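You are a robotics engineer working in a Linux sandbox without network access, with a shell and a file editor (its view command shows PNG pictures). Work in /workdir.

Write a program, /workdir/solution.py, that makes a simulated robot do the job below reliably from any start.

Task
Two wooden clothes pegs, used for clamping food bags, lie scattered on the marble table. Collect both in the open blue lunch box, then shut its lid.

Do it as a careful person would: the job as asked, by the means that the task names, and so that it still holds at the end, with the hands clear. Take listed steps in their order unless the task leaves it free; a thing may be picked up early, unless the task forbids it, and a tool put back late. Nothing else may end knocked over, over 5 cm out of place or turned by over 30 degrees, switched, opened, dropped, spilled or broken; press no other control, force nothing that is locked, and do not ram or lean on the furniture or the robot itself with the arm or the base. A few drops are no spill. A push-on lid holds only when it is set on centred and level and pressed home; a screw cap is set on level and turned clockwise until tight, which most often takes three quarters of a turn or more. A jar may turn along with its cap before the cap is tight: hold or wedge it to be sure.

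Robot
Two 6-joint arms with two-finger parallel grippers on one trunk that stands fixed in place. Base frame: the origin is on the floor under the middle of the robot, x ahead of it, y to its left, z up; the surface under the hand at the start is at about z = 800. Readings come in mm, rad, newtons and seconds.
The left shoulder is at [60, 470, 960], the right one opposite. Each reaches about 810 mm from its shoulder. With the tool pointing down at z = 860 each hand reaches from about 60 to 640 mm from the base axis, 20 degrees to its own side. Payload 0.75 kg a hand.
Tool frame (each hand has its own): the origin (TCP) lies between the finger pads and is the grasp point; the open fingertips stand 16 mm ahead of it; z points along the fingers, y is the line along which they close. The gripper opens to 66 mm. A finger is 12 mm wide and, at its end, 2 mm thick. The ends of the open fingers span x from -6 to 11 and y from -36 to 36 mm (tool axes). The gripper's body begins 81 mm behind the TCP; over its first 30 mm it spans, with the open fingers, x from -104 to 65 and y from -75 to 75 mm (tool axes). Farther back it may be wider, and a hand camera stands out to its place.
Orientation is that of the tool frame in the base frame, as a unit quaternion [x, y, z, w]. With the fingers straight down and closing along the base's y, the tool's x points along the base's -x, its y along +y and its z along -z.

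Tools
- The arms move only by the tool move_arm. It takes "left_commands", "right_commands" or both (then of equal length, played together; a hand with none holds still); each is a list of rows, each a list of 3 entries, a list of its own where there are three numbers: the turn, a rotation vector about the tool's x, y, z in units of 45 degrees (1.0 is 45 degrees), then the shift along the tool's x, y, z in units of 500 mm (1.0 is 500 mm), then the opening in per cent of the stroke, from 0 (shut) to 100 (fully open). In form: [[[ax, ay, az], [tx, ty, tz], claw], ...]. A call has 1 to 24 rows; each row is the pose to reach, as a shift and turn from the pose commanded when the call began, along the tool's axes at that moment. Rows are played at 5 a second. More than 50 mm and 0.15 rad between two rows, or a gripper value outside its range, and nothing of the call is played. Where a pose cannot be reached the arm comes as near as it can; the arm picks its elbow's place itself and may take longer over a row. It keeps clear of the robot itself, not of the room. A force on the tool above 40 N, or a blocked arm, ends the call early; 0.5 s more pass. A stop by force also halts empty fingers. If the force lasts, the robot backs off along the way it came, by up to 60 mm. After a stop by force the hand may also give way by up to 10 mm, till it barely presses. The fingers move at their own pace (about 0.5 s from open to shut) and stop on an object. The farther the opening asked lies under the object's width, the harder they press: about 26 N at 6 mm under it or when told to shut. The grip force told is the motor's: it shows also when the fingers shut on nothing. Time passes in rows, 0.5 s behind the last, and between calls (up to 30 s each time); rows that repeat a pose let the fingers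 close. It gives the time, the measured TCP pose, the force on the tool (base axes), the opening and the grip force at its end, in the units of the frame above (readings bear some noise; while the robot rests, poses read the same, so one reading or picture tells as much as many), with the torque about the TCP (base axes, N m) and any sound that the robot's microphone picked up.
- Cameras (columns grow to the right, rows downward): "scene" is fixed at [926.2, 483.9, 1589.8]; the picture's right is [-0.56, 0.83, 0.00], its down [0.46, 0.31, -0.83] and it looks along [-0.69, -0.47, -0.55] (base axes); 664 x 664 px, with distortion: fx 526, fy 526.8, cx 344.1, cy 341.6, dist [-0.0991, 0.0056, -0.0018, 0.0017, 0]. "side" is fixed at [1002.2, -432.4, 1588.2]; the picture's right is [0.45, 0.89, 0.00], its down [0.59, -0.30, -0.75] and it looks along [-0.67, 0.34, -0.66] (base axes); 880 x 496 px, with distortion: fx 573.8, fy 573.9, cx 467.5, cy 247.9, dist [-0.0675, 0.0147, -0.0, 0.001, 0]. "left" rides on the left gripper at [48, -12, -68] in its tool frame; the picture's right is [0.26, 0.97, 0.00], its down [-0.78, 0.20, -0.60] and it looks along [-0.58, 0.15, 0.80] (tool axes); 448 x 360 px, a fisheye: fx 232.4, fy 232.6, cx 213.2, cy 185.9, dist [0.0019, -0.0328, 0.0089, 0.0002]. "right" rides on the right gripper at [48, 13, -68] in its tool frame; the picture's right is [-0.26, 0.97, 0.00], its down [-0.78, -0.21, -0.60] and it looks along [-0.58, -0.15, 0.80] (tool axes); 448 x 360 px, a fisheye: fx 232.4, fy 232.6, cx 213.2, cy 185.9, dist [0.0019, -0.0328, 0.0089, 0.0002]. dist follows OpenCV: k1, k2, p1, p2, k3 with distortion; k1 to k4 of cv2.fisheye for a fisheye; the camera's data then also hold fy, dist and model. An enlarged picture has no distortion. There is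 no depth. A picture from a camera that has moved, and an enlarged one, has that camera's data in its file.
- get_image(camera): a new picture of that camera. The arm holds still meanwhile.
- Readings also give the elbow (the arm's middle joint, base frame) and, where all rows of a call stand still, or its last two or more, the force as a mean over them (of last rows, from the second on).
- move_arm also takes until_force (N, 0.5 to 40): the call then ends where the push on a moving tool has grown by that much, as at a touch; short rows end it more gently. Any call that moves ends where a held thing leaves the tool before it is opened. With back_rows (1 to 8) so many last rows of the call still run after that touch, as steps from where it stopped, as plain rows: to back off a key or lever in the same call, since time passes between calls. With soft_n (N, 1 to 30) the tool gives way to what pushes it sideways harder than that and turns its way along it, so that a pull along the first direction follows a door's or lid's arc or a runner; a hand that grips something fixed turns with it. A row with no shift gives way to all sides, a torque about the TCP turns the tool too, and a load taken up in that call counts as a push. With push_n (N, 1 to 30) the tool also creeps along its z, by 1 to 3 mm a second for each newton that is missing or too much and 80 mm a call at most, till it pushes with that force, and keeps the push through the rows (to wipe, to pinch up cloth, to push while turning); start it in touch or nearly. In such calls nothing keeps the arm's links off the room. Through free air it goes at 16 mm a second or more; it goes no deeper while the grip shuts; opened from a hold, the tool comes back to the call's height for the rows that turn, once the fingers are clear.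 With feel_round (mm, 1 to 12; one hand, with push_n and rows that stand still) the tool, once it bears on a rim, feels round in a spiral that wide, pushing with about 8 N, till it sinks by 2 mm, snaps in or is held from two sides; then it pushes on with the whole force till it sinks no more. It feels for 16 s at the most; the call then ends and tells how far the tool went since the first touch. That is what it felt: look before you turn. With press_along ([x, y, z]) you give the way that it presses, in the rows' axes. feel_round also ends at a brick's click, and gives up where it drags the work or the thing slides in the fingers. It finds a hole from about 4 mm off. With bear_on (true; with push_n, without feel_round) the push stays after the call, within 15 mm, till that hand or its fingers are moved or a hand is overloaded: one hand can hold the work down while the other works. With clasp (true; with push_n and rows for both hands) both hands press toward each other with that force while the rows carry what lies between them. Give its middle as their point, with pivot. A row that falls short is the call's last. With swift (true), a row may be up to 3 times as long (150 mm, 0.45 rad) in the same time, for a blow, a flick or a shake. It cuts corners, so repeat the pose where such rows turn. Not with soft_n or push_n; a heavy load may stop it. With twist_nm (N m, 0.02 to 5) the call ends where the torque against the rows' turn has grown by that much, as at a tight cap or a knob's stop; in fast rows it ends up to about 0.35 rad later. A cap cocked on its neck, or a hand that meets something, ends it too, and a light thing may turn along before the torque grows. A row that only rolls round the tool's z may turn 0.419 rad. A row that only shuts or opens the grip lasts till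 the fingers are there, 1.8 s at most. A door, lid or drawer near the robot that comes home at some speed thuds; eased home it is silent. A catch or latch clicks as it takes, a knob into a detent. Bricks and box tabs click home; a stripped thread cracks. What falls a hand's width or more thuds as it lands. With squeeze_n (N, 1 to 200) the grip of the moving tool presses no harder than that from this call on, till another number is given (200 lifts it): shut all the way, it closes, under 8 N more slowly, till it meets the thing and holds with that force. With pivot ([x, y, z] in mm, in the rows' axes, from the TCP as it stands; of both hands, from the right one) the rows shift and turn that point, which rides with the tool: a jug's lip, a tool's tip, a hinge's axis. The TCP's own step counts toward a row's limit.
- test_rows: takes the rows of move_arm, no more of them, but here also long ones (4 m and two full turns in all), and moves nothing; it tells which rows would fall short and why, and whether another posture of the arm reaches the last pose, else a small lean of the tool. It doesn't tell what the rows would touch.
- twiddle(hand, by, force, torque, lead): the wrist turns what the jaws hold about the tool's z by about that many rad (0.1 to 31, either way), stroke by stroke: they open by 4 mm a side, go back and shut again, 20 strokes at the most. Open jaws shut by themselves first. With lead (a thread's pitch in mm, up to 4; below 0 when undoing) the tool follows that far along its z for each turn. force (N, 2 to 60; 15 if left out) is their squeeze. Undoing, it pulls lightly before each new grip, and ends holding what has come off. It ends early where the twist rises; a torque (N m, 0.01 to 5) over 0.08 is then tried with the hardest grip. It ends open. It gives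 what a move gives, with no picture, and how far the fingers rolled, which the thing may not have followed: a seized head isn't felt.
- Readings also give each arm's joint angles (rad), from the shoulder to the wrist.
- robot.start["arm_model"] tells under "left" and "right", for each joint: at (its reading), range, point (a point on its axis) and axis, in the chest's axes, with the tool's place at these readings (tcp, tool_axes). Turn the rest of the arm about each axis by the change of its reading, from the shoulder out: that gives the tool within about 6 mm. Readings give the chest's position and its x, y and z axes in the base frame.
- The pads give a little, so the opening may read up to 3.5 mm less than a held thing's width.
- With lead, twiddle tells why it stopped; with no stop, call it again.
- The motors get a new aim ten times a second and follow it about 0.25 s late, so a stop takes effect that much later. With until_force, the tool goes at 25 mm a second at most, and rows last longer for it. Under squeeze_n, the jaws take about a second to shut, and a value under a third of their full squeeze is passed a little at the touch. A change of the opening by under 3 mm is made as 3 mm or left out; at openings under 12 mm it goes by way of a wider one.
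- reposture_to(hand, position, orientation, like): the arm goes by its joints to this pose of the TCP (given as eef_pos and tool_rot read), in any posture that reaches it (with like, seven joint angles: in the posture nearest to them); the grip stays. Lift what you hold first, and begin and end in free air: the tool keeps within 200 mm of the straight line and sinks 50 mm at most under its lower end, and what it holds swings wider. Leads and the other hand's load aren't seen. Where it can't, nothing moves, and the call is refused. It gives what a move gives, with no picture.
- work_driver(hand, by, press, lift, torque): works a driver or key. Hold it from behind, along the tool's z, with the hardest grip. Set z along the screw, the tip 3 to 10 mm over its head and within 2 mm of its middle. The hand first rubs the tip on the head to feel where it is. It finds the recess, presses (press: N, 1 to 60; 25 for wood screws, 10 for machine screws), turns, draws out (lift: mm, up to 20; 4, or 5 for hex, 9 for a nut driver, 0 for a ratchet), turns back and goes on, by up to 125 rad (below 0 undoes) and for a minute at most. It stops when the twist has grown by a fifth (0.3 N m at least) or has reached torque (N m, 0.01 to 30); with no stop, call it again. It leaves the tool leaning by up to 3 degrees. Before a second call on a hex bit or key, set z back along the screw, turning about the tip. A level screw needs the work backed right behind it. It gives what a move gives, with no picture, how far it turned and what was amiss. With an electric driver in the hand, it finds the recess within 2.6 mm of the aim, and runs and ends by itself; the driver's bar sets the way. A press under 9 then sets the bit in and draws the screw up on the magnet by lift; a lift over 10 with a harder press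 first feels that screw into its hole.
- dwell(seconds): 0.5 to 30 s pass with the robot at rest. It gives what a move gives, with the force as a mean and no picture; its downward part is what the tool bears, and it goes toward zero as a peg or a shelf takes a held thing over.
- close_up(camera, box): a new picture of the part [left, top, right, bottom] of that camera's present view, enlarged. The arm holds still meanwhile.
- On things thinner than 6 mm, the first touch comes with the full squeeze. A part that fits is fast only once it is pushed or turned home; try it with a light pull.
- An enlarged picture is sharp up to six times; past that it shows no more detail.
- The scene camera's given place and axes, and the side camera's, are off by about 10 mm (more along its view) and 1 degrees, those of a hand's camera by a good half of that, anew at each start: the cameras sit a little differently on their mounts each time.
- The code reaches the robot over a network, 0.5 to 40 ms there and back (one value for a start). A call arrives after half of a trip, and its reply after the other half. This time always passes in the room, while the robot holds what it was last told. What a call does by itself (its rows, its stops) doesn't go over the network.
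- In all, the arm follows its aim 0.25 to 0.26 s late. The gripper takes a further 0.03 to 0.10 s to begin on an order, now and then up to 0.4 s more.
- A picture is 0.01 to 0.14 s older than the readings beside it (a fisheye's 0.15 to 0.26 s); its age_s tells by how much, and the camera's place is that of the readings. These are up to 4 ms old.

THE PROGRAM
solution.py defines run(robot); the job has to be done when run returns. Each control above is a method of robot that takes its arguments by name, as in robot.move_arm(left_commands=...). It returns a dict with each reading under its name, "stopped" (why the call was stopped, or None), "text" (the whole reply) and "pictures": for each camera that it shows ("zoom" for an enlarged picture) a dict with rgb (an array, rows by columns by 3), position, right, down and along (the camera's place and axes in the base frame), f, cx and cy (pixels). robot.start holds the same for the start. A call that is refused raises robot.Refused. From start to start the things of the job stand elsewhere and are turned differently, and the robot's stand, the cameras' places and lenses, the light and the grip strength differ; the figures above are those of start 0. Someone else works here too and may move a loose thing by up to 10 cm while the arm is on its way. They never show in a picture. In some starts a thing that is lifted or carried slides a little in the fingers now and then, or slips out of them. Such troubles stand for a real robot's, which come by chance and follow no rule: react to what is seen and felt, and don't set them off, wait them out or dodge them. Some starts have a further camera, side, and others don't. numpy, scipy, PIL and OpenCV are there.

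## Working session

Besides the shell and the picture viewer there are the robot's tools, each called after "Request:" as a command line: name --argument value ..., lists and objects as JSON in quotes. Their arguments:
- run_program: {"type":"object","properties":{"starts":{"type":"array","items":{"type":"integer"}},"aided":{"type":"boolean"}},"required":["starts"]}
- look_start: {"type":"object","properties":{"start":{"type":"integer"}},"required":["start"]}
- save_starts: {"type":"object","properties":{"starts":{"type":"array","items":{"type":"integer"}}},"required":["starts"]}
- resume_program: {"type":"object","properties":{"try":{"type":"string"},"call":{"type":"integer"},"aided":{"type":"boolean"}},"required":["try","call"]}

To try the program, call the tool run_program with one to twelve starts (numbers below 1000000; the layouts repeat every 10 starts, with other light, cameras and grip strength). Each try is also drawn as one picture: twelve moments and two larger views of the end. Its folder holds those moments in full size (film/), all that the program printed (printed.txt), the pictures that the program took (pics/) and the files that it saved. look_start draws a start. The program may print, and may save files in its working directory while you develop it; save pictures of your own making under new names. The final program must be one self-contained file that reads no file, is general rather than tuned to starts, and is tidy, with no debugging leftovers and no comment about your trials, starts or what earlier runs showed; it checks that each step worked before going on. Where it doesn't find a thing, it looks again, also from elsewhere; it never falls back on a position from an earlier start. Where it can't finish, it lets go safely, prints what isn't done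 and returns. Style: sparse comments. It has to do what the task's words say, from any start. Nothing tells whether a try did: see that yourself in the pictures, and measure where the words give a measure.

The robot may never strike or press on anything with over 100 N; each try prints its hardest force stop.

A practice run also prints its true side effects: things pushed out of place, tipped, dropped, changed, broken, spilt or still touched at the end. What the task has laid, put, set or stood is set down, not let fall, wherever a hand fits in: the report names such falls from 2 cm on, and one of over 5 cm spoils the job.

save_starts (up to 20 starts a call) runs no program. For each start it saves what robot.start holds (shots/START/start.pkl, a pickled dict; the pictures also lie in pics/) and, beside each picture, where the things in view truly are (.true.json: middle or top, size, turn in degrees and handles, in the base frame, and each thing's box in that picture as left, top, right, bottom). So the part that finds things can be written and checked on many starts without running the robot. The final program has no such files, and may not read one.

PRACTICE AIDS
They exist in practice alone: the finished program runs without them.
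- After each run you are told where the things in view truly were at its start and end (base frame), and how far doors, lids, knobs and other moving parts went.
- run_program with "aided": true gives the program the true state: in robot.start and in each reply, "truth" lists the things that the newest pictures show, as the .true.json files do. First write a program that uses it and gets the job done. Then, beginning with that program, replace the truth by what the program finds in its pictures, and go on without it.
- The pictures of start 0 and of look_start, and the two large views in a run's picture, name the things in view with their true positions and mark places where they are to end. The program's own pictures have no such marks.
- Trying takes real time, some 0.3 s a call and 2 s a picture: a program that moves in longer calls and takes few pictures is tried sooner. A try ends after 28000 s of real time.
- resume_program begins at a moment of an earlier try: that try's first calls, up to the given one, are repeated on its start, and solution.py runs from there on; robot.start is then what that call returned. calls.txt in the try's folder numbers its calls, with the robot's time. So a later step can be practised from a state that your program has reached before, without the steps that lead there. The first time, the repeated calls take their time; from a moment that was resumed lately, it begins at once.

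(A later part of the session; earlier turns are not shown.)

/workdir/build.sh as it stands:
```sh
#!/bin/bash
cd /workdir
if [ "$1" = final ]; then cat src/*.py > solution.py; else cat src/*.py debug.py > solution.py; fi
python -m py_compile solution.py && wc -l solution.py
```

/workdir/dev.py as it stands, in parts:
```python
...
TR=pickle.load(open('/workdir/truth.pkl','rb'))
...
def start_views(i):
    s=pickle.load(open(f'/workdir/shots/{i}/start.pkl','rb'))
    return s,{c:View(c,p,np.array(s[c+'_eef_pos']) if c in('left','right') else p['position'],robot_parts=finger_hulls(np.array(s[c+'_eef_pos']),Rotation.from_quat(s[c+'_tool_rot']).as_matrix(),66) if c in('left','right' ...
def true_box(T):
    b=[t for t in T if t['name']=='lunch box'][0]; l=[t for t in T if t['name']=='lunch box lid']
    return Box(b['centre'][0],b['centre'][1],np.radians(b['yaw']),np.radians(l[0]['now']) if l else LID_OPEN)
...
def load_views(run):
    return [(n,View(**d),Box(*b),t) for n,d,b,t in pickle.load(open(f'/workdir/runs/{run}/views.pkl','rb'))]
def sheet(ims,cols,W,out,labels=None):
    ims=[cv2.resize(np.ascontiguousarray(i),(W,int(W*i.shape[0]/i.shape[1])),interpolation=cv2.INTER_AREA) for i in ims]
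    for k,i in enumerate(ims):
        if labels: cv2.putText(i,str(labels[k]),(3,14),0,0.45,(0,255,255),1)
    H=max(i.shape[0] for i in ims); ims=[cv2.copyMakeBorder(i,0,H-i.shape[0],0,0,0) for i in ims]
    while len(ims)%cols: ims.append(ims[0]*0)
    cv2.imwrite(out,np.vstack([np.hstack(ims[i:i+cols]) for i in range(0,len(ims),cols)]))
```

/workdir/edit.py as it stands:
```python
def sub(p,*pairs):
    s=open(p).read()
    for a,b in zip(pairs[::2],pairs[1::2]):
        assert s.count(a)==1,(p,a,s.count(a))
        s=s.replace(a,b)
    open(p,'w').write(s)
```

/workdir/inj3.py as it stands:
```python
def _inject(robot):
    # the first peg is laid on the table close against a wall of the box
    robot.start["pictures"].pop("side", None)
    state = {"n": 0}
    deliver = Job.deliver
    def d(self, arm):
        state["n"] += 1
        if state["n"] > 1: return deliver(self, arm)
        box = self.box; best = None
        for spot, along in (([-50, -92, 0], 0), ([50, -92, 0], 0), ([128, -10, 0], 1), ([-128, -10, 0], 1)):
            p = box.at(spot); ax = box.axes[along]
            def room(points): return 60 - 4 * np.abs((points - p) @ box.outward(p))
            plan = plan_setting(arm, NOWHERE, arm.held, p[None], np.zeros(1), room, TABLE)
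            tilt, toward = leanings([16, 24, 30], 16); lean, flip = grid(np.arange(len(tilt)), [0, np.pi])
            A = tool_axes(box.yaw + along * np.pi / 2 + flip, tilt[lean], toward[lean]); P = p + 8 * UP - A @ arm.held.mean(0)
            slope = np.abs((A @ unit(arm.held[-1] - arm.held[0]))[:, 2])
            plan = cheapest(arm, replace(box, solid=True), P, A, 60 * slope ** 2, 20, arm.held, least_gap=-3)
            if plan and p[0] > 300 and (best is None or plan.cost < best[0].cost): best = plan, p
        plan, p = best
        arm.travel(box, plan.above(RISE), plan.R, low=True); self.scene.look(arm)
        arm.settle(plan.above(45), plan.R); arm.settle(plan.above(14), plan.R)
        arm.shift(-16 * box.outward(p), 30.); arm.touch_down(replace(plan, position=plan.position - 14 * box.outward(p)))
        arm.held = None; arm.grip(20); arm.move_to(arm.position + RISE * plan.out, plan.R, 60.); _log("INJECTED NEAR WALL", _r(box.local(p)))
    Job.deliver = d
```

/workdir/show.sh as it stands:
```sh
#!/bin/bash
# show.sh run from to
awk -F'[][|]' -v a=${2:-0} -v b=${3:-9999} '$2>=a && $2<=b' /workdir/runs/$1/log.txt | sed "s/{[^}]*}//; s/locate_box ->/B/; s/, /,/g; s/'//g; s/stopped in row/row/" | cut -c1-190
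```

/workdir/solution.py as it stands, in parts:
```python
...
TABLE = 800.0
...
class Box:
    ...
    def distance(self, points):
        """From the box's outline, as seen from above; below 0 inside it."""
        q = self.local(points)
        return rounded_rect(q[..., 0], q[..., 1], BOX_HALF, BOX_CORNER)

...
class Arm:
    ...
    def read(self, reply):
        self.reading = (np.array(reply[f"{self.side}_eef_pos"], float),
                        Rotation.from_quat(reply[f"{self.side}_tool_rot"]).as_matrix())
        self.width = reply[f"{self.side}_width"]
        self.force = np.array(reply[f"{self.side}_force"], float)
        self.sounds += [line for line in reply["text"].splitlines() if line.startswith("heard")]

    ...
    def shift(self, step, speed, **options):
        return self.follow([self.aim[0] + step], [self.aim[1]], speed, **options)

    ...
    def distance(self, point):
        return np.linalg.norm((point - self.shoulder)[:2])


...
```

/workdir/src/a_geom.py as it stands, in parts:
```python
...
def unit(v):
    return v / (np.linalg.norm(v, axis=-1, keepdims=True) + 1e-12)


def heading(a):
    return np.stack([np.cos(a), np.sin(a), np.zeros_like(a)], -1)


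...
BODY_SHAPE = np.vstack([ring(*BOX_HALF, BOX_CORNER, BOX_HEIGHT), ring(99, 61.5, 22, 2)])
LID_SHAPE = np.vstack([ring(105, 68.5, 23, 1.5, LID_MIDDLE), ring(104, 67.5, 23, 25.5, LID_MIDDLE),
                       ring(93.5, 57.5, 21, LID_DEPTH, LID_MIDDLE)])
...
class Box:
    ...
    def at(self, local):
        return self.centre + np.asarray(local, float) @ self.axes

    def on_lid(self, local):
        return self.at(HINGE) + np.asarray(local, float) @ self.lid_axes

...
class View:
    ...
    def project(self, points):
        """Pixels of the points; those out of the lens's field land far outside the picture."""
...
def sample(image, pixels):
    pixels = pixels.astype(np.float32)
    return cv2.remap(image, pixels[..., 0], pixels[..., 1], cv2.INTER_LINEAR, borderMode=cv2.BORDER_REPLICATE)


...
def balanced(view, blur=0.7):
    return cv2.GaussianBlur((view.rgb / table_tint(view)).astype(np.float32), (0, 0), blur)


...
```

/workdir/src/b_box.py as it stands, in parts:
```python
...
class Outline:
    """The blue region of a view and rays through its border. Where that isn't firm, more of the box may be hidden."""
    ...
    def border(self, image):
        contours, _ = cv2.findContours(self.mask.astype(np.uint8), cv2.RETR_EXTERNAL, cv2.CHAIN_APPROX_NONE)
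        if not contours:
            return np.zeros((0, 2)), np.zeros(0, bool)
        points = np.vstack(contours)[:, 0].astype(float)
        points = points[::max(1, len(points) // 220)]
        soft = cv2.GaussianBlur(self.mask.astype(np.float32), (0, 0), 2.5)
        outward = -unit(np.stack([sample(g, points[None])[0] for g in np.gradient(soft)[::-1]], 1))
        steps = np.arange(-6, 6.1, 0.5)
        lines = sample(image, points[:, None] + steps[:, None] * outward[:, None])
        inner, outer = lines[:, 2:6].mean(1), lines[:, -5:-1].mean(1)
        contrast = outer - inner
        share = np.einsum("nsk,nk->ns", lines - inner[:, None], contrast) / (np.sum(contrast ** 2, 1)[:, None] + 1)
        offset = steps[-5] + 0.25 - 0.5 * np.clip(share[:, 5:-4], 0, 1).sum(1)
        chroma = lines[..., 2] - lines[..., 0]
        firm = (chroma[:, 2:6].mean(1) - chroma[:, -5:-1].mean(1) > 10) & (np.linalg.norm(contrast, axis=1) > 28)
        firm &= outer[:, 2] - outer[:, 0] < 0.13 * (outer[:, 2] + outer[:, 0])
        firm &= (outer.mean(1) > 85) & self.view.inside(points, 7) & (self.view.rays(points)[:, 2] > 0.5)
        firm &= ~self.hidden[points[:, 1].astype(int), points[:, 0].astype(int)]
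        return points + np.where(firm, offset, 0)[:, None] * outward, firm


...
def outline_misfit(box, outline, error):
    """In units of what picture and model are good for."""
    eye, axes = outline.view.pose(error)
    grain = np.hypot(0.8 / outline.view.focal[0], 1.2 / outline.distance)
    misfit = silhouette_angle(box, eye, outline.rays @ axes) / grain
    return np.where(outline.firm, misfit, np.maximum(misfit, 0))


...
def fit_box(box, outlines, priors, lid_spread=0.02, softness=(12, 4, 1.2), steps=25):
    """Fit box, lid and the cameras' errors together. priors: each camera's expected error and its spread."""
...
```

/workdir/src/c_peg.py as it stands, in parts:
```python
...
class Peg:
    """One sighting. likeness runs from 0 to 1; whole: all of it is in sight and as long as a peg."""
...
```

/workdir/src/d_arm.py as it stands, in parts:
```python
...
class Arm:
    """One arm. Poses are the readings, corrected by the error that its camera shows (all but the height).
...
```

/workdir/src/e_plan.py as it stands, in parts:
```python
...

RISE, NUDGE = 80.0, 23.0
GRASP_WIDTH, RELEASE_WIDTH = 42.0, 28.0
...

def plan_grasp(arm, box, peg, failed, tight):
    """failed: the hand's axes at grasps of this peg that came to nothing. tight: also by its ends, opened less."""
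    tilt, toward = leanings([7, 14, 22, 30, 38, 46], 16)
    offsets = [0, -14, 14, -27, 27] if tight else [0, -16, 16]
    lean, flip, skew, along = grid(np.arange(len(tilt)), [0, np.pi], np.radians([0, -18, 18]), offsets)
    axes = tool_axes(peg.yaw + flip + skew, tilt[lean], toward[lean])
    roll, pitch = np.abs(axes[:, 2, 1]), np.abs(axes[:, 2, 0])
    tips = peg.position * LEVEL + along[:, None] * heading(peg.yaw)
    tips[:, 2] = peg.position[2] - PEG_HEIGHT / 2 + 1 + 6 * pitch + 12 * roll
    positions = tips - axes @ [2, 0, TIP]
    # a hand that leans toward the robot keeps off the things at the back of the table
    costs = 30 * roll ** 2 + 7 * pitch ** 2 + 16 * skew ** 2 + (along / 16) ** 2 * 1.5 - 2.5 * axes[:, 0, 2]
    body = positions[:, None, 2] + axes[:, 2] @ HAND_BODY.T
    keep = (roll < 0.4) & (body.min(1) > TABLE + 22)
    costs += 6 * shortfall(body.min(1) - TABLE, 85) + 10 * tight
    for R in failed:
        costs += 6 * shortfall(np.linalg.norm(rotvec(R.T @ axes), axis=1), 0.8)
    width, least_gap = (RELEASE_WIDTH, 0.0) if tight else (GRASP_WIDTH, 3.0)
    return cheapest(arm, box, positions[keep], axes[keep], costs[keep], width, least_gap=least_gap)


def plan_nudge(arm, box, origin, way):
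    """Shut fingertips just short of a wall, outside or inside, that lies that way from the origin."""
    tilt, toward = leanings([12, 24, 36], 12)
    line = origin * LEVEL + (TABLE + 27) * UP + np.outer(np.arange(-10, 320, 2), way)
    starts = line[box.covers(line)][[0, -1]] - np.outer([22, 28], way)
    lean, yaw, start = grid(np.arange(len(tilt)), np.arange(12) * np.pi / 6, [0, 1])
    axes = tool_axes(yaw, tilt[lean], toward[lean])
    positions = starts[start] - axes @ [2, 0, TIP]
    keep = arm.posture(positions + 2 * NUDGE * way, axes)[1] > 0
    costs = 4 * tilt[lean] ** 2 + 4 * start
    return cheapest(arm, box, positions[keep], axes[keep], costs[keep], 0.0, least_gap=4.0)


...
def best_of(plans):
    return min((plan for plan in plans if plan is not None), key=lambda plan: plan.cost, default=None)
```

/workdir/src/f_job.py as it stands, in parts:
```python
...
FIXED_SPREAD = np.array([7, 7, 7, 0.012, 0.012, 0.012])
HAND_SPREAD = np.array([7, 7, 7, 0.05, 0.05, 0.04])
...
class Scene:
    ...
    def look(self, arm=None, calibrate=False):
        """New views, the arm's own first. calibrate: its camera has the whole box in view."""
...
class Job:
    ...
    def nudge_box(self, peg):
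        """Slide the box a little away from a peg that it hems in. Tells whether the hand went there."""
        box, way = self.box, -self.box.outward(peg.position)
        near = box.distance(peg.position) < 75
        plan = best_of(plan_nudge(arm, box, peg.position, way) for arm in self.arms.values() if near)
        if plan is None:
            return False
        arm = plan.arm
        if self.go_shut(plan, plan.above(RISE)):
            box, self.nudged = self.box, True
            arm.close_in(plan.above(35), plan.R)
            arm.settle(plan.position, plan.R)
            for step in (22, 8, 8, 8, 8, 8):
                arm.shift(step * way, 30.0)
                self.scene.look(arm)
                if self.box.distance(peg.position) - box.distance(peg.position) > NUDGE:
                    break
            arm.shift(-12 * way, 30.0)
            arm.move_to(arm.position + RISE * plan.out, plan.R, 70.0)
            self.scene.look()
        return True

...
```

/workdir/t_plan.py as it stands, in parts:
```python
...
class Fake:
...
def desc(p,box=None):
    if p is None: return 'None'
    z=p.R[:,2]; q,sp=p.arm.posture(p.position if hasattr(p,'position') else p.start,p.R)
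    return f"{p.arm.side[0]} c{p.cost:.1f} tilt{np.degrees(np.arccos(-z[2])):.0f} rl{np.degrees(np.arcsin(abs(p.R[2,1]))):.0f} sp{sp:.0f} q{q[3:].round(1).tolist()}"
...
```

View /workdir/runs/021_start91/film.png

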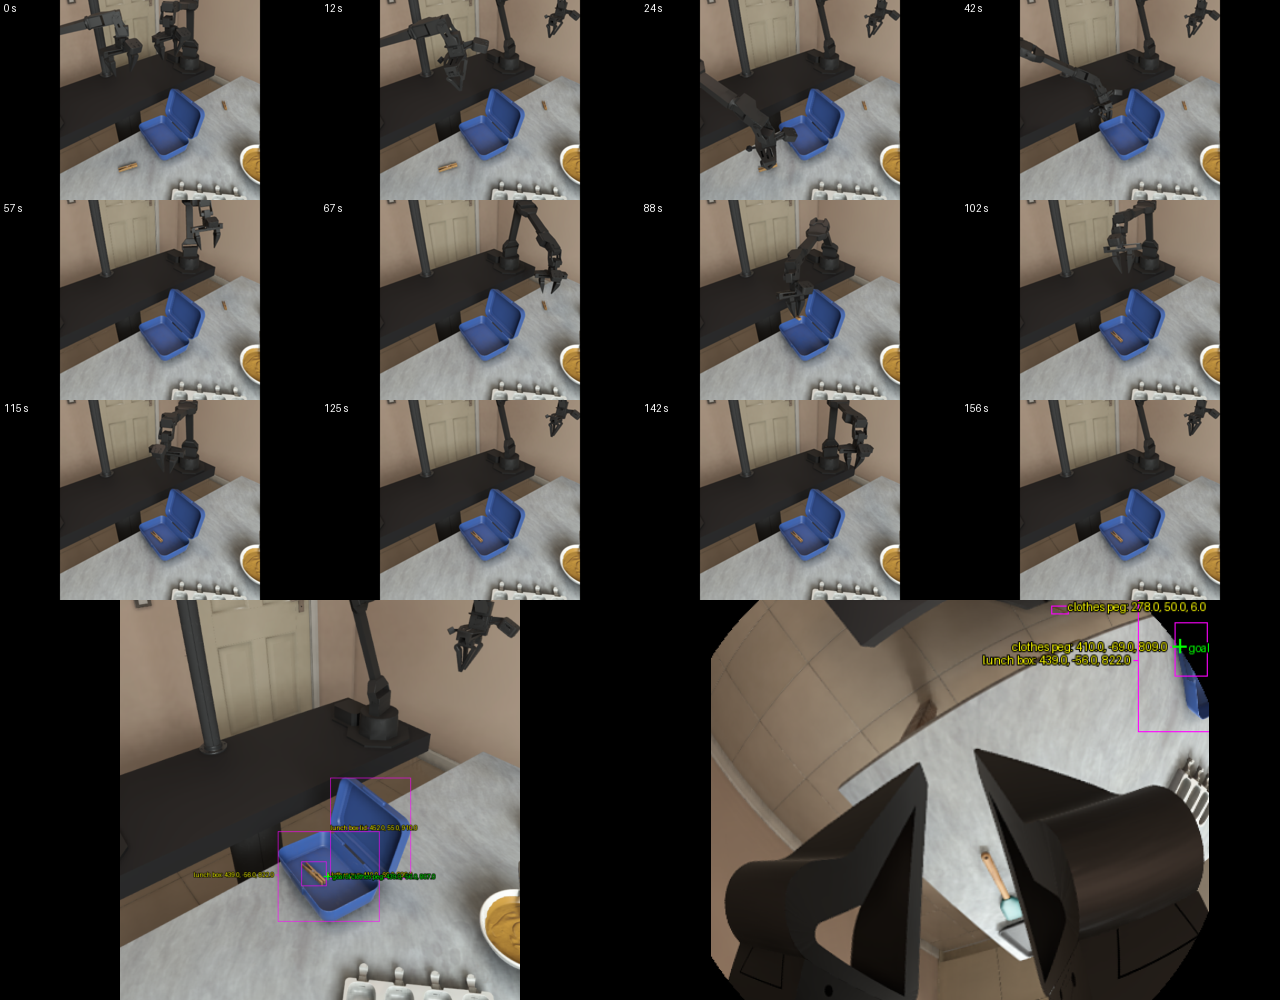

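```bash
cd /workdir && ./show.sh 021_start90 114 134; ./show.sh 021_start90 317 352 | grep -v travel; export OMP_NUM_THREADS=1; python - <<'EOF'
from dev import *
ims=[];lab=[]
for n,v,box,t in load_views('021_start90'):
    if n in (121,122,125,126,330,331) :
        o=Outline(v); im=v.rgb[:,:,::-1].copy()
        for p,f in zip(o.points,o.firm): cv2.circle(im,tuple(p.round().astype(int)),1,(0,0,255) if f else (0,255,255),-1)
        b=true_box(t) if t and any(x['name']=='lunch box' for x in t) else box
        for V in (b.at(BODY_SHAPE),b.on_lid(LID_SHAPE)):
            for p in v.project(V): cv2.circle(im,tuple(p.round().astype(int)),1,(0,255,0),-1)
        ims.append(im); lab.append(f"{n}{v.camera}")
sheet(ims,3,420,'/tmp/v.png',lab)
EOF
```

```text
[116|140] B [324,-300,159,105] q0.96  true[328,-298,158] 105.0 left[0,0,0][0.0,0.0,0.0]
[116|140] find_peg -> [435,-333] 65 L69 k0.74 err[-4,-1,0] 3
[116|140] choose_grasp -> None
[116|140] nudge_box [-115,-9,5]
[116|140] go_shut right [451,-335,841] c5.7 tilt24 roll21
[117|142] travel -> (left,[299,544,1110],off,[4,1,-10],[0,1,0])
[119|147] travel -> (right,[451,-335,921],off,[3,1,4],[1,-2,0])
[122|148] B [335,-277,166,102] q0.84  true[328,-298,158] 105.0 right[-3,-8,9][1.3,-2.8,0.6]
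[122|148] nudge_box -> (True,[-110,30,5])
[122|148] choose_grasp -> None
[122|148] nudge_box [-110,30,5]
[122|148] go_shut right [458,-335,841] c5.6 tilt24 roll21
[123|154] travel -> (right,[458,-335,921],off,[2,2,5],[1,-2,1])
[126|155] B [325,-308,157,105] q0.94  true[328,-298,158] 105.0 right[-6,-1,7][3.1,-3.6,-1.1]
[126|155] nudge_box -> (True,[-110,-20,5])
[126|155] choose_grasp -> None
[126|155] nudge_box [-110,-20,5]
[126|155] go_shut right [456,-340,842] c5.1 tilt24 roll24
[127|157] travel -> (right,[456,-340,922],off,[3,2,-8],[1,0,1])
[130|158] B [335,-277,166,105] q0.81  true[328,-298,158] 105.0 right[-10,-8,7][2.0,-3.5,-0.0]
[130|158] nudge_box -> (True,[-111,30,5])
[130|158] choose_grasp -> None
[130|158] nudge_box [-111,30,5]
[130|158] go_shut right [458,-335,841] c5.5 tilt24 roll21
[131|163] travel -> (right,[458,-335,921],off,[3,1,4],[2,-2,0])
[134|164] B [323,-307,157,105] q0.95  true[328,-298,158] 105.0 right[-10,-2,7][3.7,-3.9,-1.5]
[134|164] nudge_box -> (True,[-113,-21,5])
[317|370] B [338,-266,167,103] q0.79  true[328,-298,158] 105.0 right[-3,-5,9][2.6,-3.4,-0.1]
[317|370] nudge_box -> (True,[-110,43,5])
[317|370] choose_grasp -> None
[317|370] nudge_box [-110,43,5]
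[317|370] go_shut right [458,-335,841] c6.0 tilt24 roll21
[321|376] B [337,-273,167,101] q0.81  true[328,-298,158] 105.0 right[-6,-9,8][2.3,-3.0,1.2]
[327|385] B [335,-277,165,106] q0.83  true[327,-298,158] 105.0 right[-12,-16,10][2.5,-3.3,2.0]
[331|391] B [358,-274,148,105] q0.70  true[319,-297,160] 105.0 right[-12,-15,10][2.4,-3.7,1.9]
[335|395] B [360,-271,144,105] q0.66  true[311,-296,161] 105.0 right[-11,-15,9][2.4,-4.0,1.9]
[339|399] B [309,-268,169,105] q0.83  true[303,-296,162] 105.0 right[-11,-14,10][2.8,-3.9,1.9]
[342|404] B [300,-298,163,105] q0.99  true[303,-296,162] 105.0
[342|404] nudge_box -> (True,[-138,-6,5])
[342|404] choose_grasp -> right [448,-317,821] c16.9 tilt22 roll20
[347|409] B [298,-305,161,105] q0.96  true[303,-296,162] 105.0 right[-9,-5,11][4.7,-4.4,-1.1]
[347|409] sight -> [435,-345] 64 L74 k0.99 err[-4,-12,0] 1
[347|409] choose_grasp -> right [442,-343,821] c14.1 tilt22 roll20
[351|412] B [308,-267,173,105] q0.89  true[303,-296,162] 105.0 right[-13,-7,11][3.4,-5.4,-0.3]
[351|412] sight -> [433,-348] 65 L74 k0.99 err[-6,-15,0] 2
```

View /tmp/v.png

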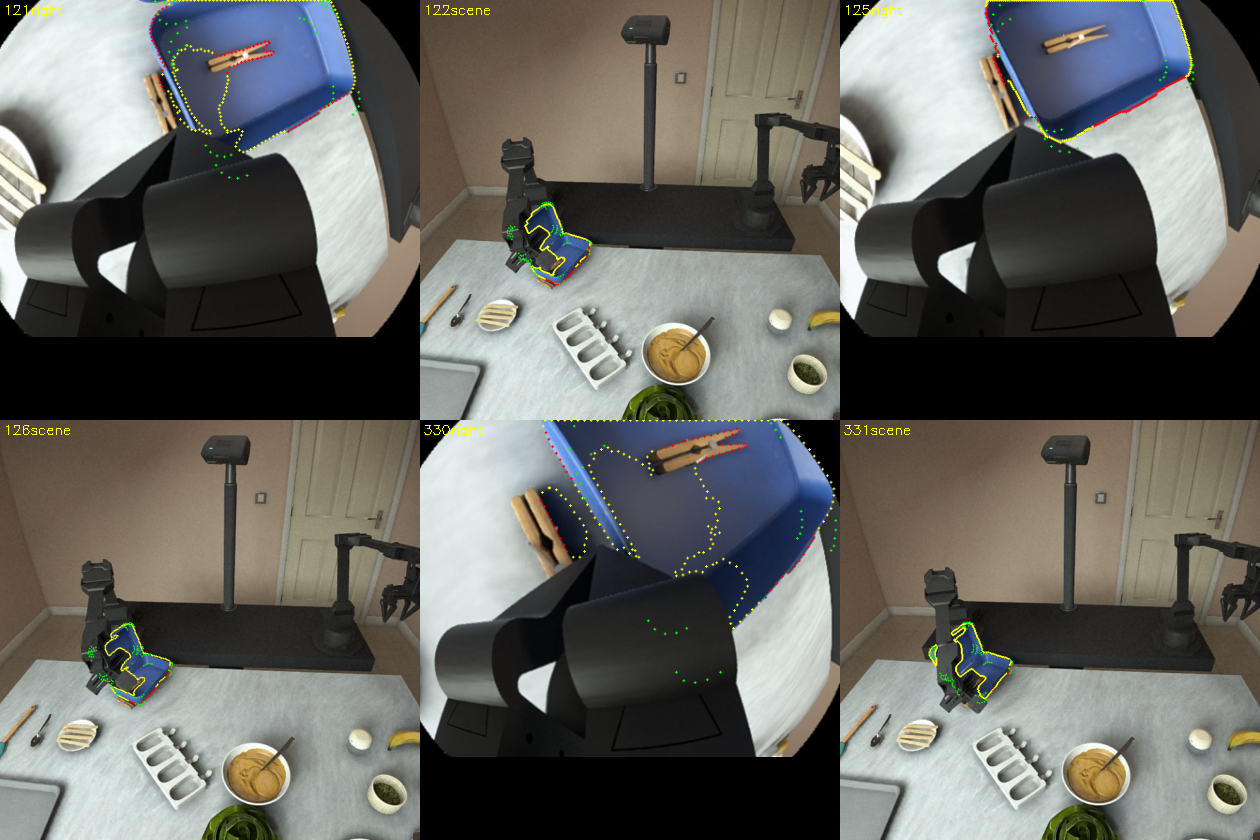

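```bash
cd /workdir && export OMP_NUM_THREADS=1 OPENBLAS_NUM_THREADS=1 && cat > t_warm.py <<'EOF'
from dev import *
import collections
H=collections.defaultdict(lambda: np.zeros(2)); left=[]
for r in sorted(glob.glob('runs/01[345]*'))[::2]+['runs/021_start90']:
    for n,v,box,t in load_views(r[5:])[::2]:
        if not t or not any(x['name']=='lunch box' for x in t) or not any(x['name']=='lunch box lid' for x in t): continue
        o=Outline(v)
        if o.firm.sum()<15: continue
        b=true_box(t); b,e,_=fit_box(b,[o],{v.camera:(v.error,HAND_SPREAD if v.on_hand else FIXED_SPREAD)},0.02,(2,1.2),8)
        m=np.abs(outline_misfit(b,o,e[v.camera]))
        soft=cv2.GaussianBlur(o.mask.astype(np.float32),(0,0),2.5)
        out=-unit(np.stack([sample(g,o.points[None])[0] for g in np.gradient(soft)[::-1]],1))
        c=sample(balanced(v),(o.points+4.5*out)[None])[0]; w=(c[:,0]-c[:,2])/(c[:,0]+c[:,2]+25)
        for k in np.flatnonzero(o.firm): H[(v.on_hand,min(max(int(w[k]/0.04),0),8))]+=[1,m[k]>4]
        left.append((o.firm.sum(),(o.firm&(w<0.12)).sum(),(o.firm&(w<0.16)).sum(),v.on_hand))
for k in sorted(H): print(k[0],round(k[1]*0.04,2),H[k],round(H[k][1]/H[k][0],2))
L=np.array(left)
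for h in (0,1):
    x=L[L[:,3]==h]; print(h,len(x),np.percentile(x[:,1]/x[:,0],[0,5,25,50]).round(2),np.percentile(x[:,2]/x[:,0],[0,5,25,50]).round(2))
EOF
time python t_warm.py
```

```text
False 0.0 [33906.   234.] 0.01
False 0.04 [2352.   12.] 0.01
False 0.08 [380.   0.] 0.0
False 0.12 [202.   0.] 0.0
False 0.16 [341.   0.] 0.0
False 0.2 [186.   0.] 0.0
False 0.24 [217.   0.] 0.0
False 0.28 [109.   1.] 0.01
False 0.32 [3. 0.] 0.0
True 0.0 [10155.   343.] 0.03
True 0.04 [469.  30.] 0.06
True 0.08 [164.  21.] 0.13
True 0.12 [280.  21.] 0.08
True 0.16 [177.  20.] 0.11
True 0.2 [89. 60.] 0.67
True 0.24 [114.  90.] 0.79
True 0.28 [73. 69.] 0.95
True 0.32 [24. 19.] 0.79
0 220 [0.8  0.85 0.98 1.  ] [0.81 0.86 0.99 1.  ]
1 104 [0.4  0.7  0.93 1.  ] [0.41 0.73 0.99 1.  ]
real	0m42.847s
user	0m41.121s
sys	0m0.813s
```

```bash
cd /workdir && for s in 93 96 97 98; do echo == $s; ./show.sh 021_start$s | sed -n '/nudge_box \[/,/nudge_box ->/p' | grep -E "go_shut|B " | sed 's/ 105.0.*//' | tr '\n' ' '; echo; done
```

```text
== 93
[97|126] go_shut right [471,-33,841] c6.8 tilt36 roll31 [105|139] B [348,19,157,105] q0.98  true[338,9,158] [111|146] B [345,16,157,105] q0.98  true[335,9,158] [115|148] B [337,20,158,105] q0.98  true[327,12,159] [119|150] B [328,22,159,105] q0.98  true[319,15,160] [123|153] B [320,24,160,105] q0.98  true[311,17,160] [126|157] B [317,28,160,105] q0.97  true[308,19,161] 
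== 96
[92|119] go_shut right [426,-234,841] c4.8 tilt24 roll21 [99|130] B [341,-132,309,104] q0.97  true[357,-117,-51] [107|138] B [340,-132,308,105] q0.97  true[356,-116,-52] [111|141] B [336,-124,307,105] q0.98  true[353,-109,-53] [115|143] B [332,-117,305,105] q0.97  true[350,-101,-55] [119|146] B [330,-109,304,105] q0.98  true[347,-94,-56] [122|149] B [330,-109,303,105] q0.98  true[347,-94,-57] 
== 97
[131|162] go_shut left [413,-7,839] c6.0 tilt36 roll31 [136|168] B [449,-137,107,105] q0.95  true[446,-142,107] [142|175] B [450,-145,106,105] q0.97  true[448,-150,106] [146|177] B [452,-154,105,105] q0.97  true[450,-159,105] [150|180] B [453,-161,104,105] q0.97  true[451,-166,104] [153|184] B [453,-161,104,105] q0.96  true[451,-166,104] 
== 98
[97|128] go_shut left [527,92,842] c5.9 tilt24 roll12 [104|140] B [418,18,39,105] q0.96  true[421,18,39] [110|146] B [420,18,39,105] q0.98  true[421,18,39] [114|149] B [412,16,37,105] q0.98  true[413,16,37] [118|151] B [404,12,36,105] q0.98  true[405,11,36] [122|154] B [396,7,35,105] q0.98  true[398,7,35] [125|158] B [396,7,36,105] q0.96  true[398,7,35] 
```

```bash
cd /workdir && python - <<'EOF'
from edit import sub
sub('src/b_box.py','''        firm &= outer[:, 2] - outer[:, 0] < 0.13 * (outer[:, 2] + outer[:, 0])
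''','''        warmth = (outer[:, 0] - outer[:, 2]) / (outer[:, 0] + outer[:, 2] + 1)
        firm &= (warmth > -0.13) & (warmth < 0.2)  # neither more of the box nor a peg
''')
sub('src/e_plan.py','np.outer([22, 28], way)','np.outer([22, 32], way)','positions + 2 * NUDGE * way','positions + NUDGE * way','RISE, NUDGE = 80.0, 23.0','RISE, NUDGE = 80.0, 45.0')
sub('src/f_job.py','''            box, self.nudged = self.box, True
''','''            self.nudged = True
''','''            for step in (22, 8, 8, 8, 8, 8):
                arm.shift(step * way, 30.0)
                self.scene.look(arm)
                if self.box.distance(peg.position) - box.distance(peg.position) > NUDGE:
                    break
''','''            arm.shift(NUDGE * way, 30.0)
''')
sub('inj3.py','p[0] > 300','p[0] > 345')
EOF
grep -n "def nudge_box" -A22 src/f_job.py
python - <<'EOF'
s=open('/workdir/inj3.py').read()
open('/workdir/inj4.py','w').write(s.replace("(([-50, -92, 0], 0), ([50, -92, 0], 0), ([128, -10, 0], 1), ([-128, -10, 0], 1))","(([-95, 138, 0], 0), ([95, 138, 0], 0), ([-60, 150, 0], 1), ([60, 150, 0], 1))").replace("# the first peg is laid on the table close against a wall of the box","# the first peg is laid behind the lid"))
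EOF
./build.sh && cat inj4.py >> solution.py
```

```text
289:    def nudge_box(self, peg):
290-        """Slide the box a little away from a peg that it hems in. Tells whether the hand went there."""
291-        box, way = self.box, -self.box.outward(peg.position)
292-        near = box.distance(peg.position) < 75
293-        plan = best_of(plan_nudge(arm, box, peg.position, way) for arm in self.arms.values() if near)
294-        if plan is None:
295-            return False
296-        arm = plan.arm
297-        if self.go_shut(plan, plan.above(RISE)):
298-            self.nudged = True
299-            arm.close_in(plan.above(35), plan.R)
300-            arm.settle(plan.position, plan.R)
301-            arm.shift(NUDGE * way, 30.0)
302-            arm.shift(-12 * way, 30.0)
303-            arm.move_to(arm.position + RISE * plan.out, plan.R, 70.0)
304-            self.scene.look()
305-        return True
306-
307-    def set_down(self, plan, slack):
308-        """From over the plan's pose. The fingers open only where the hand gets within slack of it."""
309-        arm = plan.arm
310-        arm.settle(plan.above(RISE - 10), plan.R)
311-        arm.close_in(plan.above(45), plan.R)
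1526 solution.py
```

Request:
run_program --starts '[81,84,86,88]' --aided true

```text
start 81: the program crashed; ended at 30 s after 22 calls; force stops 0; side effects: bag peg is still touched; picture: runs/022_start81/film.png
truly, at the start (base frame, mm): clothes peg middle [456.0, 343.0, 805.0], turned -41.0 degrees; lunch box middle [437.0, -56.0, 821.0], turned -7.0 degrees; clothes peg middle [465.0, -248.0, 805.0], turned 72.0 degrees; lunch box lid middle [451.0, 55.0, 910.0], turned to 105.0 degrees (shut 0.0, open 105.0)
truly, at the end (base frame, mm): clothes peg middle [456.0, 343.0, 805.0], turned -41.0 degrees; lunch box middle [437.0, -56.0, 821.0], turned -7.0 degrees; clothes peg middle [467.0, -253.0, 869.0], turned 71.0 degrees; lunch box lid middle [451.0, 55.0, 910.0], turned to 105.0 degrees (shut 0.0, open 105.0); linen drawer middle [557.0, -345.0, 698.0], slid to 0.0 (shut 0.0, open 340.0); lolly stick middle [664.0, -435.0, 821.0], turned -87.0 degrees; lolly stick middle [684.0, -435.0, 821.0], turned -92.0 degrees; saucer middle [695.0, -435.0, 810.0], turned -90.0 degrees; lolly stick middle [705.0, -435.0, 821.0], turned -88.0 degrees; ice lolly mould middle [754.0, -122.0, 813.0], turned -137.0 degrees; lolly stick middle [726.0, -435.0, 821.0], turned -94.0 degrees; teaspoon middle [680.0, -570.0, 807.0], turned 5.0 degrees
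truly, parts that move: lunch box lid turns from 0 (shut) to 105 (open) degrees: 105 at the start, 105 to 105 on the way, 105 at the end; linen drawer slides from 0 (shut) to 340 (open) mm: 0 at the start, 0 to 0 on the way, 0 at the end
Traceback (most recent call last):
  File "solution.py", line 1521, in run
    try: _run(_Robot(robot))
         ~~~~^^^^^^^^^^^^^^^
  File "solution.py", line 1446, in run
    job.collect()
    ~~~~~~~~~~~^^
  File "solution.py", line 1374, in collect
    self.deliver(self.active)
    ~~~~~~~~~~~~^^^^^^^^^^^^^
  File "solution.py", line 1545, in d
    plan, p = best
    ^^^^^^^
TypeError: cannot unpack non-iterable NoneType object

start 84: the program ran to its end; ended at 242 s after 176 calls; force stops 0; side effects: none; picture: runs/022_start84/film.png
truly, at the start (base frame, mm): clothes peg middle [279.0, 256.0, 805.0], turned 171.0 degrees; lunch box middle [367.0, 106.0, 821.0], turned -146.0 degrees; clothes peg middle [456.0, -158.0, 805.0], turned 114.0 degrees; lunch box lid middle [430.0, 14.0, 910.0], turned to 105.0 degrees (shut 0.0, open 105.0); dial middle [570.0, 520.0, 848.0], turned to 0.0 degrees (shut 0.0, open 355.0); kitchen timer middle [570.0, 520.0, 817.0], turned -102.0 degrees; spoon middle [669.0, 246.0, 857.0], turned -50.0 degrees; cutlery drawer middle [457.0, 345.0, 698.0], slid to 0.0 (shut 0.0, open 340.0); bowl middle [702.0, 207.0, 837.0], turned -90.0 degrees; banana middle [550.0, 680.0, 819.0], turned -78.0 degrees; ramekin middle [730.0, 550.0, 823.0], turned -90.0 degrees
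truly, at the end (base frame, mm): clothes peg middle [371.0, 143.0, 809.0], turned -155.0 degrees; lunch box middle [342.0, 136.0, 821.0], turned -152.0 degrees; clothes peg middle [304.0, 149.0, 809.0], turned -137.0 degrees; lunch box lid middle [341.0, 138.0, 867.0], turned to -0.0 degrees (shut 0.0, open 105.0); dial middle [570.0, 520.0, 848.0], turned to 0.0 degrees (shut 0.0, open 355.0); kitchen timer middle [570.0, 520.0, 817.0], turned -102.0 degrees; banana middle [550.0, 680.0, 819.0], turned -78.0 degrees; teaspoon middle [580.0, -470.0, 807.0], turned 5.0 degrees; lolly stick middle [564.0, -335.0, 821.0], turned -87.0 degrees
truly, parts that move: lunch box lid turns from 0 (shut) to 105 (open) degrees: 105 at the start, -0 to 105 on the way, -0 at the end; dial turns from 0 (shut) to 355 (open) degrees: 0 at the start, 0 to 0 on the way, 0 at the end; cutlery drawer slides from 0 (shut) to 340 (open) mm: 0 at the start, 0 to 0 on the way, 0 at the end; linen drawer slides from 0 (shut) to 340 (open) mm: 0 at the start, 0 to 0 on the way, 0 at the end
Both pegs are in the lunch box and its lid is shut.

start 86: the program crashed; ended at 27 s after 22 calls; force stops 0; side effects: bag peg is still touched; picture: runs/022_start86/film.png
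truly, at the start (base frame, mm): clothes peg middle [468.0, 72.0, 805.0], turned -23.0 degrees; lunch box middle [367.0, -124.0, 821.0], turned -50.0 degrees; clothes peg middle [289.0, -427.0, 805.0], turned 162.0 degrees; lunch box lid middle [452.0, -51.0, 910.0], turned to 105.0 degrees (shut 0.0, open 105.0); dial middle [570.0, 520.0, 848.0], turned to 0.0 degrees (shut 0.0, open 355.0); kitchen timer middle [570.0, 520.0, 817.0], turned -102.0 degrees; lolly stick middle [564.0, -335.0, 821.0], turned -87.0 degrees; lolly stick middle [584.0, -335.0, 821.0], turned -92.0 degrees; banana middle [550.0, 680.0, 819.0], turned -78.0 degrees; lolly stick middle [605.0, -335.0, 821.0], turned -88.0 degrees; saucer middle [595.0, -335.0, 810.0], turned -90.0 degrees; lolly stick middle [626.0, -335.0, 821.0], turned -94.0 degrees; teaspoon middle [580.0, -470.0, 807.0], turned 5.0 degrees; ramekin middle [730.0, 550.0, 823.0], turned -90.0 degrees
truly, at the end (base frame, mm): clothes peg middle [468.0, 72.0, 805.0], turned -23.0 degrees; lunch box middle [367.0, -124.0, 821.0], turned -50.0 degrees; clothes peg middle [287.0, -425.0, 881.0], turned 162.0 degrees; lunch box lid middle [452.0, -51.0, 910.0], turned to 105.0 degrees (shut 0.0, open 105.0); lolly stick middle [564.0, -335.0, 821.0], turned -87.0 degrees; lolly stick middle [584.0, -335.0, 821.0], turned -92.0 degrees; teaspoon middle [580.0, -470.0, 807.0], turned 5.0 degrees; saucer middle [595.0, -335.0, 810.0], turned -90.0 degrees; lolly stick middle [605.0, -335.0, 821.0], turned -88.0 degrees; lolly stick middle [626.0, -335.0, 821.0], turned -94.0 degrees; dial middle [570.0, 520.0, 848.0], turned to 0.0 degrees (shut 0.0, open 355.0); kitchen timer middle [570.0, 520.0, 817.0], turned -102.0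 degrees; banana middle [550.0, 680.0, 819.0], turned -78.0 degrees; silicone spatula middle [620.0, -570.0, 806.0], turned -8.0 degrees
truly, parts that move: lunch box lid turns from 0 (shut) to 105 (open) degrees: 105 at the start, 105 to 105 on the way, 105 at the end; dial turns from 0 (shut) to 355 (open) degrees: 0 at the start, 0 to 0 on the way, 0 at the end
Traceback (most recent call last):
  File "solution.py", line 1521, in run
    try: _run(_Robot(robot))
         ~~~~^^^^^^^^^^^^^^^
  File "solution.py", line 1446, in run
    job.collect()
    ~~~~~~~~~~~^^
  File "solution.py", line 1374, in collect
    self.deliver(self.active)
    ~~~~~~~~~~~~^^^^^^^^^^^^^
  File "solution.py", line 1545, in d
    plan, p = best
    ^^^^^^^
TypeError: cannot unpack non-iterable NoneType object

start 88: the program crashed; ended at 43 s after 30 calls; force stops 0; side effects: bag peg is still touched; picture: runs/022_start88/film.png
truly, at the start (base frame, mm): clothes peg middle [432.0, 292.0, 805.0], turned -101.0 degrees; lunch box middle [421.0, 19.0, 821.0], turned 39.0 degrees; clothes peg middle [468.0, -217.0, 805.0], turned -51.0 degrees; lunch box lid middle [351.0, 106.0, 910.0], turned to 105.0 degrees (shut 0.0, open 105.0)
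truly, at the end (base frame, mm): clothes peg middle [432.0, 292.0, 805.0], turned -101.0 degrees; lunch box middle [421.0, 19.0, 821.0], turned 39.0 degrees; clothes peg middle [464.0, -216.0, 871.0], turned -51.0 degrees; lunch box lid middle [351.0, 106.0, 910.0], turned to 105.0 degrees (shut 0.0, open 105.0); lolly stick middle [614.0, -335.0, 821.0], turned -87.0 degrees; lolly stick middle [634.0, -335.0, 821.0], turned -92.0 degrees; saucer middle [645.0, -335.0, 810.0], turned -90.0 degrees; lolly stick middle [655.0, -335.0, 821.0], turned -88.0 degrees; lolly stick middle [676.0, -335.0, 821.0], turned -94.0 degrees; ice lolly mould middle [704.0, -22.0, 813.0], turned -137.0 degrees; teaspoon middle [630.0, -470.0, 807.0], turned 5.0 degrees; dial middle [620.0, 520.0, 848.0], turned to 0.0 degrees (shut 0.0, open 355.0); kitchen timer middle [620.0, 520.0, 817.0], turned -102.0 degrees; banana middle [600.0, 680.0, 819.0], turned -78.0 degrees; silicone spatula middle [670.0, -570.0, 806.0], turned -8.0 degrees
truly, parts that move: lunch box lid turns from 0 (shut) to 105 (open) degrees: 105 at the start, 105 to 105 on the way, 105 at the end; dial turns from 0 (shut) to 355 (open) degrees: 0 at the start, 0 to 0 on the way, 0 at the end
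Traceback (most recent call last):
  File "solution.py", line 1521, in run
    try: _run(_Robot(robot))
         ~~~~^^^^^^^^^^^^^^^
  File "solution.py", line 1446, in run
    job.collect()
    ~~~~~~~~~~~^^
  File "solution.py", line 1374, in collect
    self.deliver(self.active)
    ~~~~~~~~~~~~^^^^^^^^^^^^^
  File "solution.py", line 1545, in d
    plan, p = best
    ^^^^^^^
TypeError: cannot unpack non-iterable NoneType object
```

```bash
cd /workdir && python brief.py 022_start84; ./show.sh 022_start84 | grep -E "INJ|nudge|go_shut| B " | sed 's/ 105.0.*//' | awk 'NR>3' | cut -c1-90 | sed -n '1,4p;14,30p'; ./build.sh final; awk 'length>120' solution.py | wc -l; python -m pyflakes solution.py 2>&1 | head; grep -n -i -E "truth|debug|open\(|pickle|start [0-9]|trial|imwrite" solution.py; grep -n "#" solution.py | grep -v -- "----"; python - <<'EOF'
import ast,re,collections
s=open('/workdir/solution.py').read(); t=ast.parse(s)
names=[n.name for n in ast.walk(t) if isinstance(n,(ast.FunctionDef,ast.ClassDef))]+[x.id for n in t.body if isinstance(n,ast.Assign) for x in ast.walk(n.targets[0]) if isinstance(x,ast.Name)]
print([n for n in names if len(re.findall(r'\b'+n+r'\b',s))<2])
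EOF
```

```text
84 | c8.9 t-1 Gr11.2 t-3 N(0,0) | c25.4 t-1 Gr39.5!!64 N(0,0) | c1.9 t-1 Gl11.2 P(c2.0,g23) t-3 N(1,1352) | c42.9 | c30.5 t-6 Gr11.2 P(c13.2,g6) t-3 N(2,2576) | Ar0.5 | Al0.0 click t-7
[15|23] B [374,113,214,105] q0.98  true[367,106,-146]
[21|32] B [374,113,214,105] q0.99  true[367,106,-146]
[35|50] B [373,113,214,105] q0.99  true[367,106,-146]
[41|61] INJECTED NEAR WALL [95,138,0]
[108|136] B [371,120,213,105] q0.98  true[364,113,-147]
[108|136] nudge_box [84,122,5]
[108|136] go_shut left [288,107,843] c9.8 tilt12 roll12
[113|142] B [371,120,213,105] q0.99  true[364,113,-147]
[119|151] B [354,141,206,105] q0.99  true[346,133,-154]
[119|151] nudge_box -> (True,[63,158,5])
[126|165] B [355,142,206,105] q0.99  true[346,133,-154]
[140|183] B [357,144,207,105] q0.99  true[349,135,-152]
[151|200] B [349,145,207,105] q0.99  true[341,137,-152]
[151|200] go_shut right [390,-26,948] c0.5 tilt42 roll35
[157|210] B [347,146,207,106] q0.99  true[341,137,-152]
[164|220] B [352,142,208,3] q0.99  true[341,137,-152] 2.5
[164|220] go_shut left [333,178,893] c0.0 tilt0 roll0
[170|230] B [352,142,208,2] q0.99  true[341,137,-152] 2.5 left[4,-3,7][2.9,-2.4,-2.1]
[175|238] B [353,141,208,0] q0.99  true[342,136,-152] -0.0
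1452 solution.py
0
python3.13: No module named pyflakes
322:        firm &= (warmth > -0.13) & (warmth < 0.2)  # neither more of the box nor a peg
460:    # shadows on the marble are warm too, but broad
860:    # a hand that leans toward the robot keeps off the things at the back of the table
917:    # the first peg goes toward an end of the box, which leaves room for the second
1084:        if box.lid < NEARLY_SHUT:  # a shut box looks the same from front and back
1226:        # from afar, a peg that touches the box never looks sure
1303:        # a little pressure keeps slanting fingers on the table as they close
['__post_init__']
```

```bash
cd /workdir && export OMP_NUM_THREADS=1 && ./show.sh 022_start84 46 70 | grep -v travel | sed 's/ 105.0//' | cut -c1-150; ./show.sh 022_start84 119 134 | grep -v -E "travel| B " | cut -c1-150; python - <<'EOF'
from dev import *
ims=[];lab=[]
for n,v,box,t in load_views('022_start84'):
    if 52<=n<=66 and v.on_hand or 124<=n<=131 and v.on_hand:
        ims.append(v.rgb[:,:,::-1].copy()); lab.append(f"{n}{v.camera}")
sheet(ims,4,320,'/tmp/v.png',lab)
EOF
```

```text
[46|65] B [374,117,212,105] q0.99  true[367,110,-147] right[3,9,6][4.8,1.1,-1.4]
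[46|65] count_in_box -> (0,0)
[49|66] B [374,117,212,105] q0.99  true[367,110,-147] right[3,8,6][4.9,1.1,-1.0]
[49|66] find_peg -> [377,-40] 34 L73 k0.99 err[10,3,0] -1
[49|66] choose_grasp -> right [365,-57,822] c25.4 tilt38 roll22
[55|73] B [373,117,213,105] q0.99  true[367,110,-147] right[8,7,2][3.5,0.3,-4.0]
[55|73] sight -> [368,-39] 35 L69 k0.96 err[1,4,0] -0
[59|77] sight -> [367,-42] 35 L68 k0.95 err[0,1,0] 0
[61|81]    reply [row 9 (right hand): touch]
[61|81] touch_down -> ([4,5,-1],F,[-1,-1,0])
[62|82] bear_down -> (14,[361,-53,821],F,[-5,-6,14])
[64|86] grasp -> (False,right,39.5,False,False,[[279,256,805],[357,-31,805]])
[66|88] B [374,117,212,105] q0.99  true[367,110,-147]
[119|151] nudge_box -> (True,[63,158,5])
[119|151] choose_grasp -> right [345,-41,817] c30.5 tilt30 roll1
[126|165] sight -> [366,-26] 26 L70 k0.99 err[9,5,0] -0
[130|169] sight -> [364,-27] 26 L70 k0.98 err[7,4,0] 0
[132|173]    reply [row 9 (right hand): touch]
[132|173] touch_down -> ([3,3,-6],F,[0,-2,-2])
[133|174] bear_down -> (8,[347,-37,811],F,[-2,-5,8])
```

View /tmp/v.png

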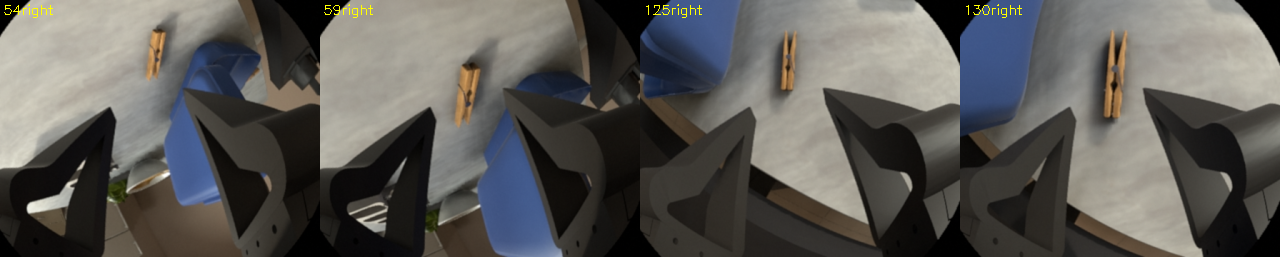

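```bash
cd /workdir && export OMP_NUM_THREADS=1 OPENBLAS_NUM_THREADS=1 && cat > t_mc4.py <<'EOF'
from dev import *
from t_plan import Fake, desc
import dev, collections
code=open('src/e_plan.py').read(); a=code.index('def plan_grasp'); b=code.index('def plan_nudge')
exec(code[a:b].replace('def plan_grasp','def plan_grasp2').replace('roll < 0.4','roll + 0.2 * pitch < 0.41'))
rng=np.random.default_rng(3); C=collections.Counter()
for i in range(10):
    s,V=start_views(i); box=replace(true_box(TR[i]),solid=True); arms=[Arm(Fake(s),n,[]) for n in('left','right')]
    for t in [t for t in TR[i] if t['name']=='clothes peg']:
        for k in range(7):
            while True:
                p=np.array(t['centre'])+(k>0)*rng.uniform(50,100)*heading(rng.uniform(0,6.3)); yaw=np.radians(t['yaw'])+(k>0)*rng.uniform(-.8,.8)
                if k==0 or p[0]>270 and box.distance(p+np.outer(np.linspace(-36,36,5),heading(yaw))).min()>12: break
            peg=Peg(p,yaw,72,1,True)
            g=[best_of(f(a,box,peg,[],False) for a in arms) for f in (plan_grasp,plan_grasp2)]
            c=[x.cost if x else 99 for x in g]; C[(c[0]==99,c[1]==99,c[1]-c[0]>2)]+=1
            if c[1]>c[0]+2 or c[0]==99: print(i,k,p[:2].round(),round(float(box.distance(p))),desc(g[0])[:24],'|',desc(g[1])[:24],flush=True)
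print(C)
EOF
time python t_mc4.py
```

```text
5 5 [426.  22.] 22 r c23.7 tilt38 rl23 sp24 | None
6 2 [437.   7.] 69 None | None
7 5 [494. -22.] 17 None | None
7 6 [ 376. -244.] 29 None | None
9 3 [ 464. -137.] 21 None | None
Counter({(np.False_, np.False_, np.False_): 135, (True, True, False): 4, (np.False_, True, np.True_): 1})
real	0m27.140s
user	0m22.142s
sys	0m4.248s
```

```bash
cd /workdir && python - <<'EOF'
from edit import sub
sub('src/e_plan.py','''    keep = (roll < 0.4) & (body.min(1) > TABLE + 22)
''','''    # fingers that slant more than this squeeze the peg out from under them
    keep = (roll + 0.2 * pitch < 0.41) & (body.min(1) > TABLE + 22)
''')
sub('src/f_job.py','box.distance(peg.position) < 75','box.distance(peg.position) < 90')
EOF
./build.sh final && cp -r src /tmp/src_bak4 && md5sum solution.py
```

```text
1453 solution.py
dcff9a6f5ccdc123480f244b111a2b12  solution.py
```

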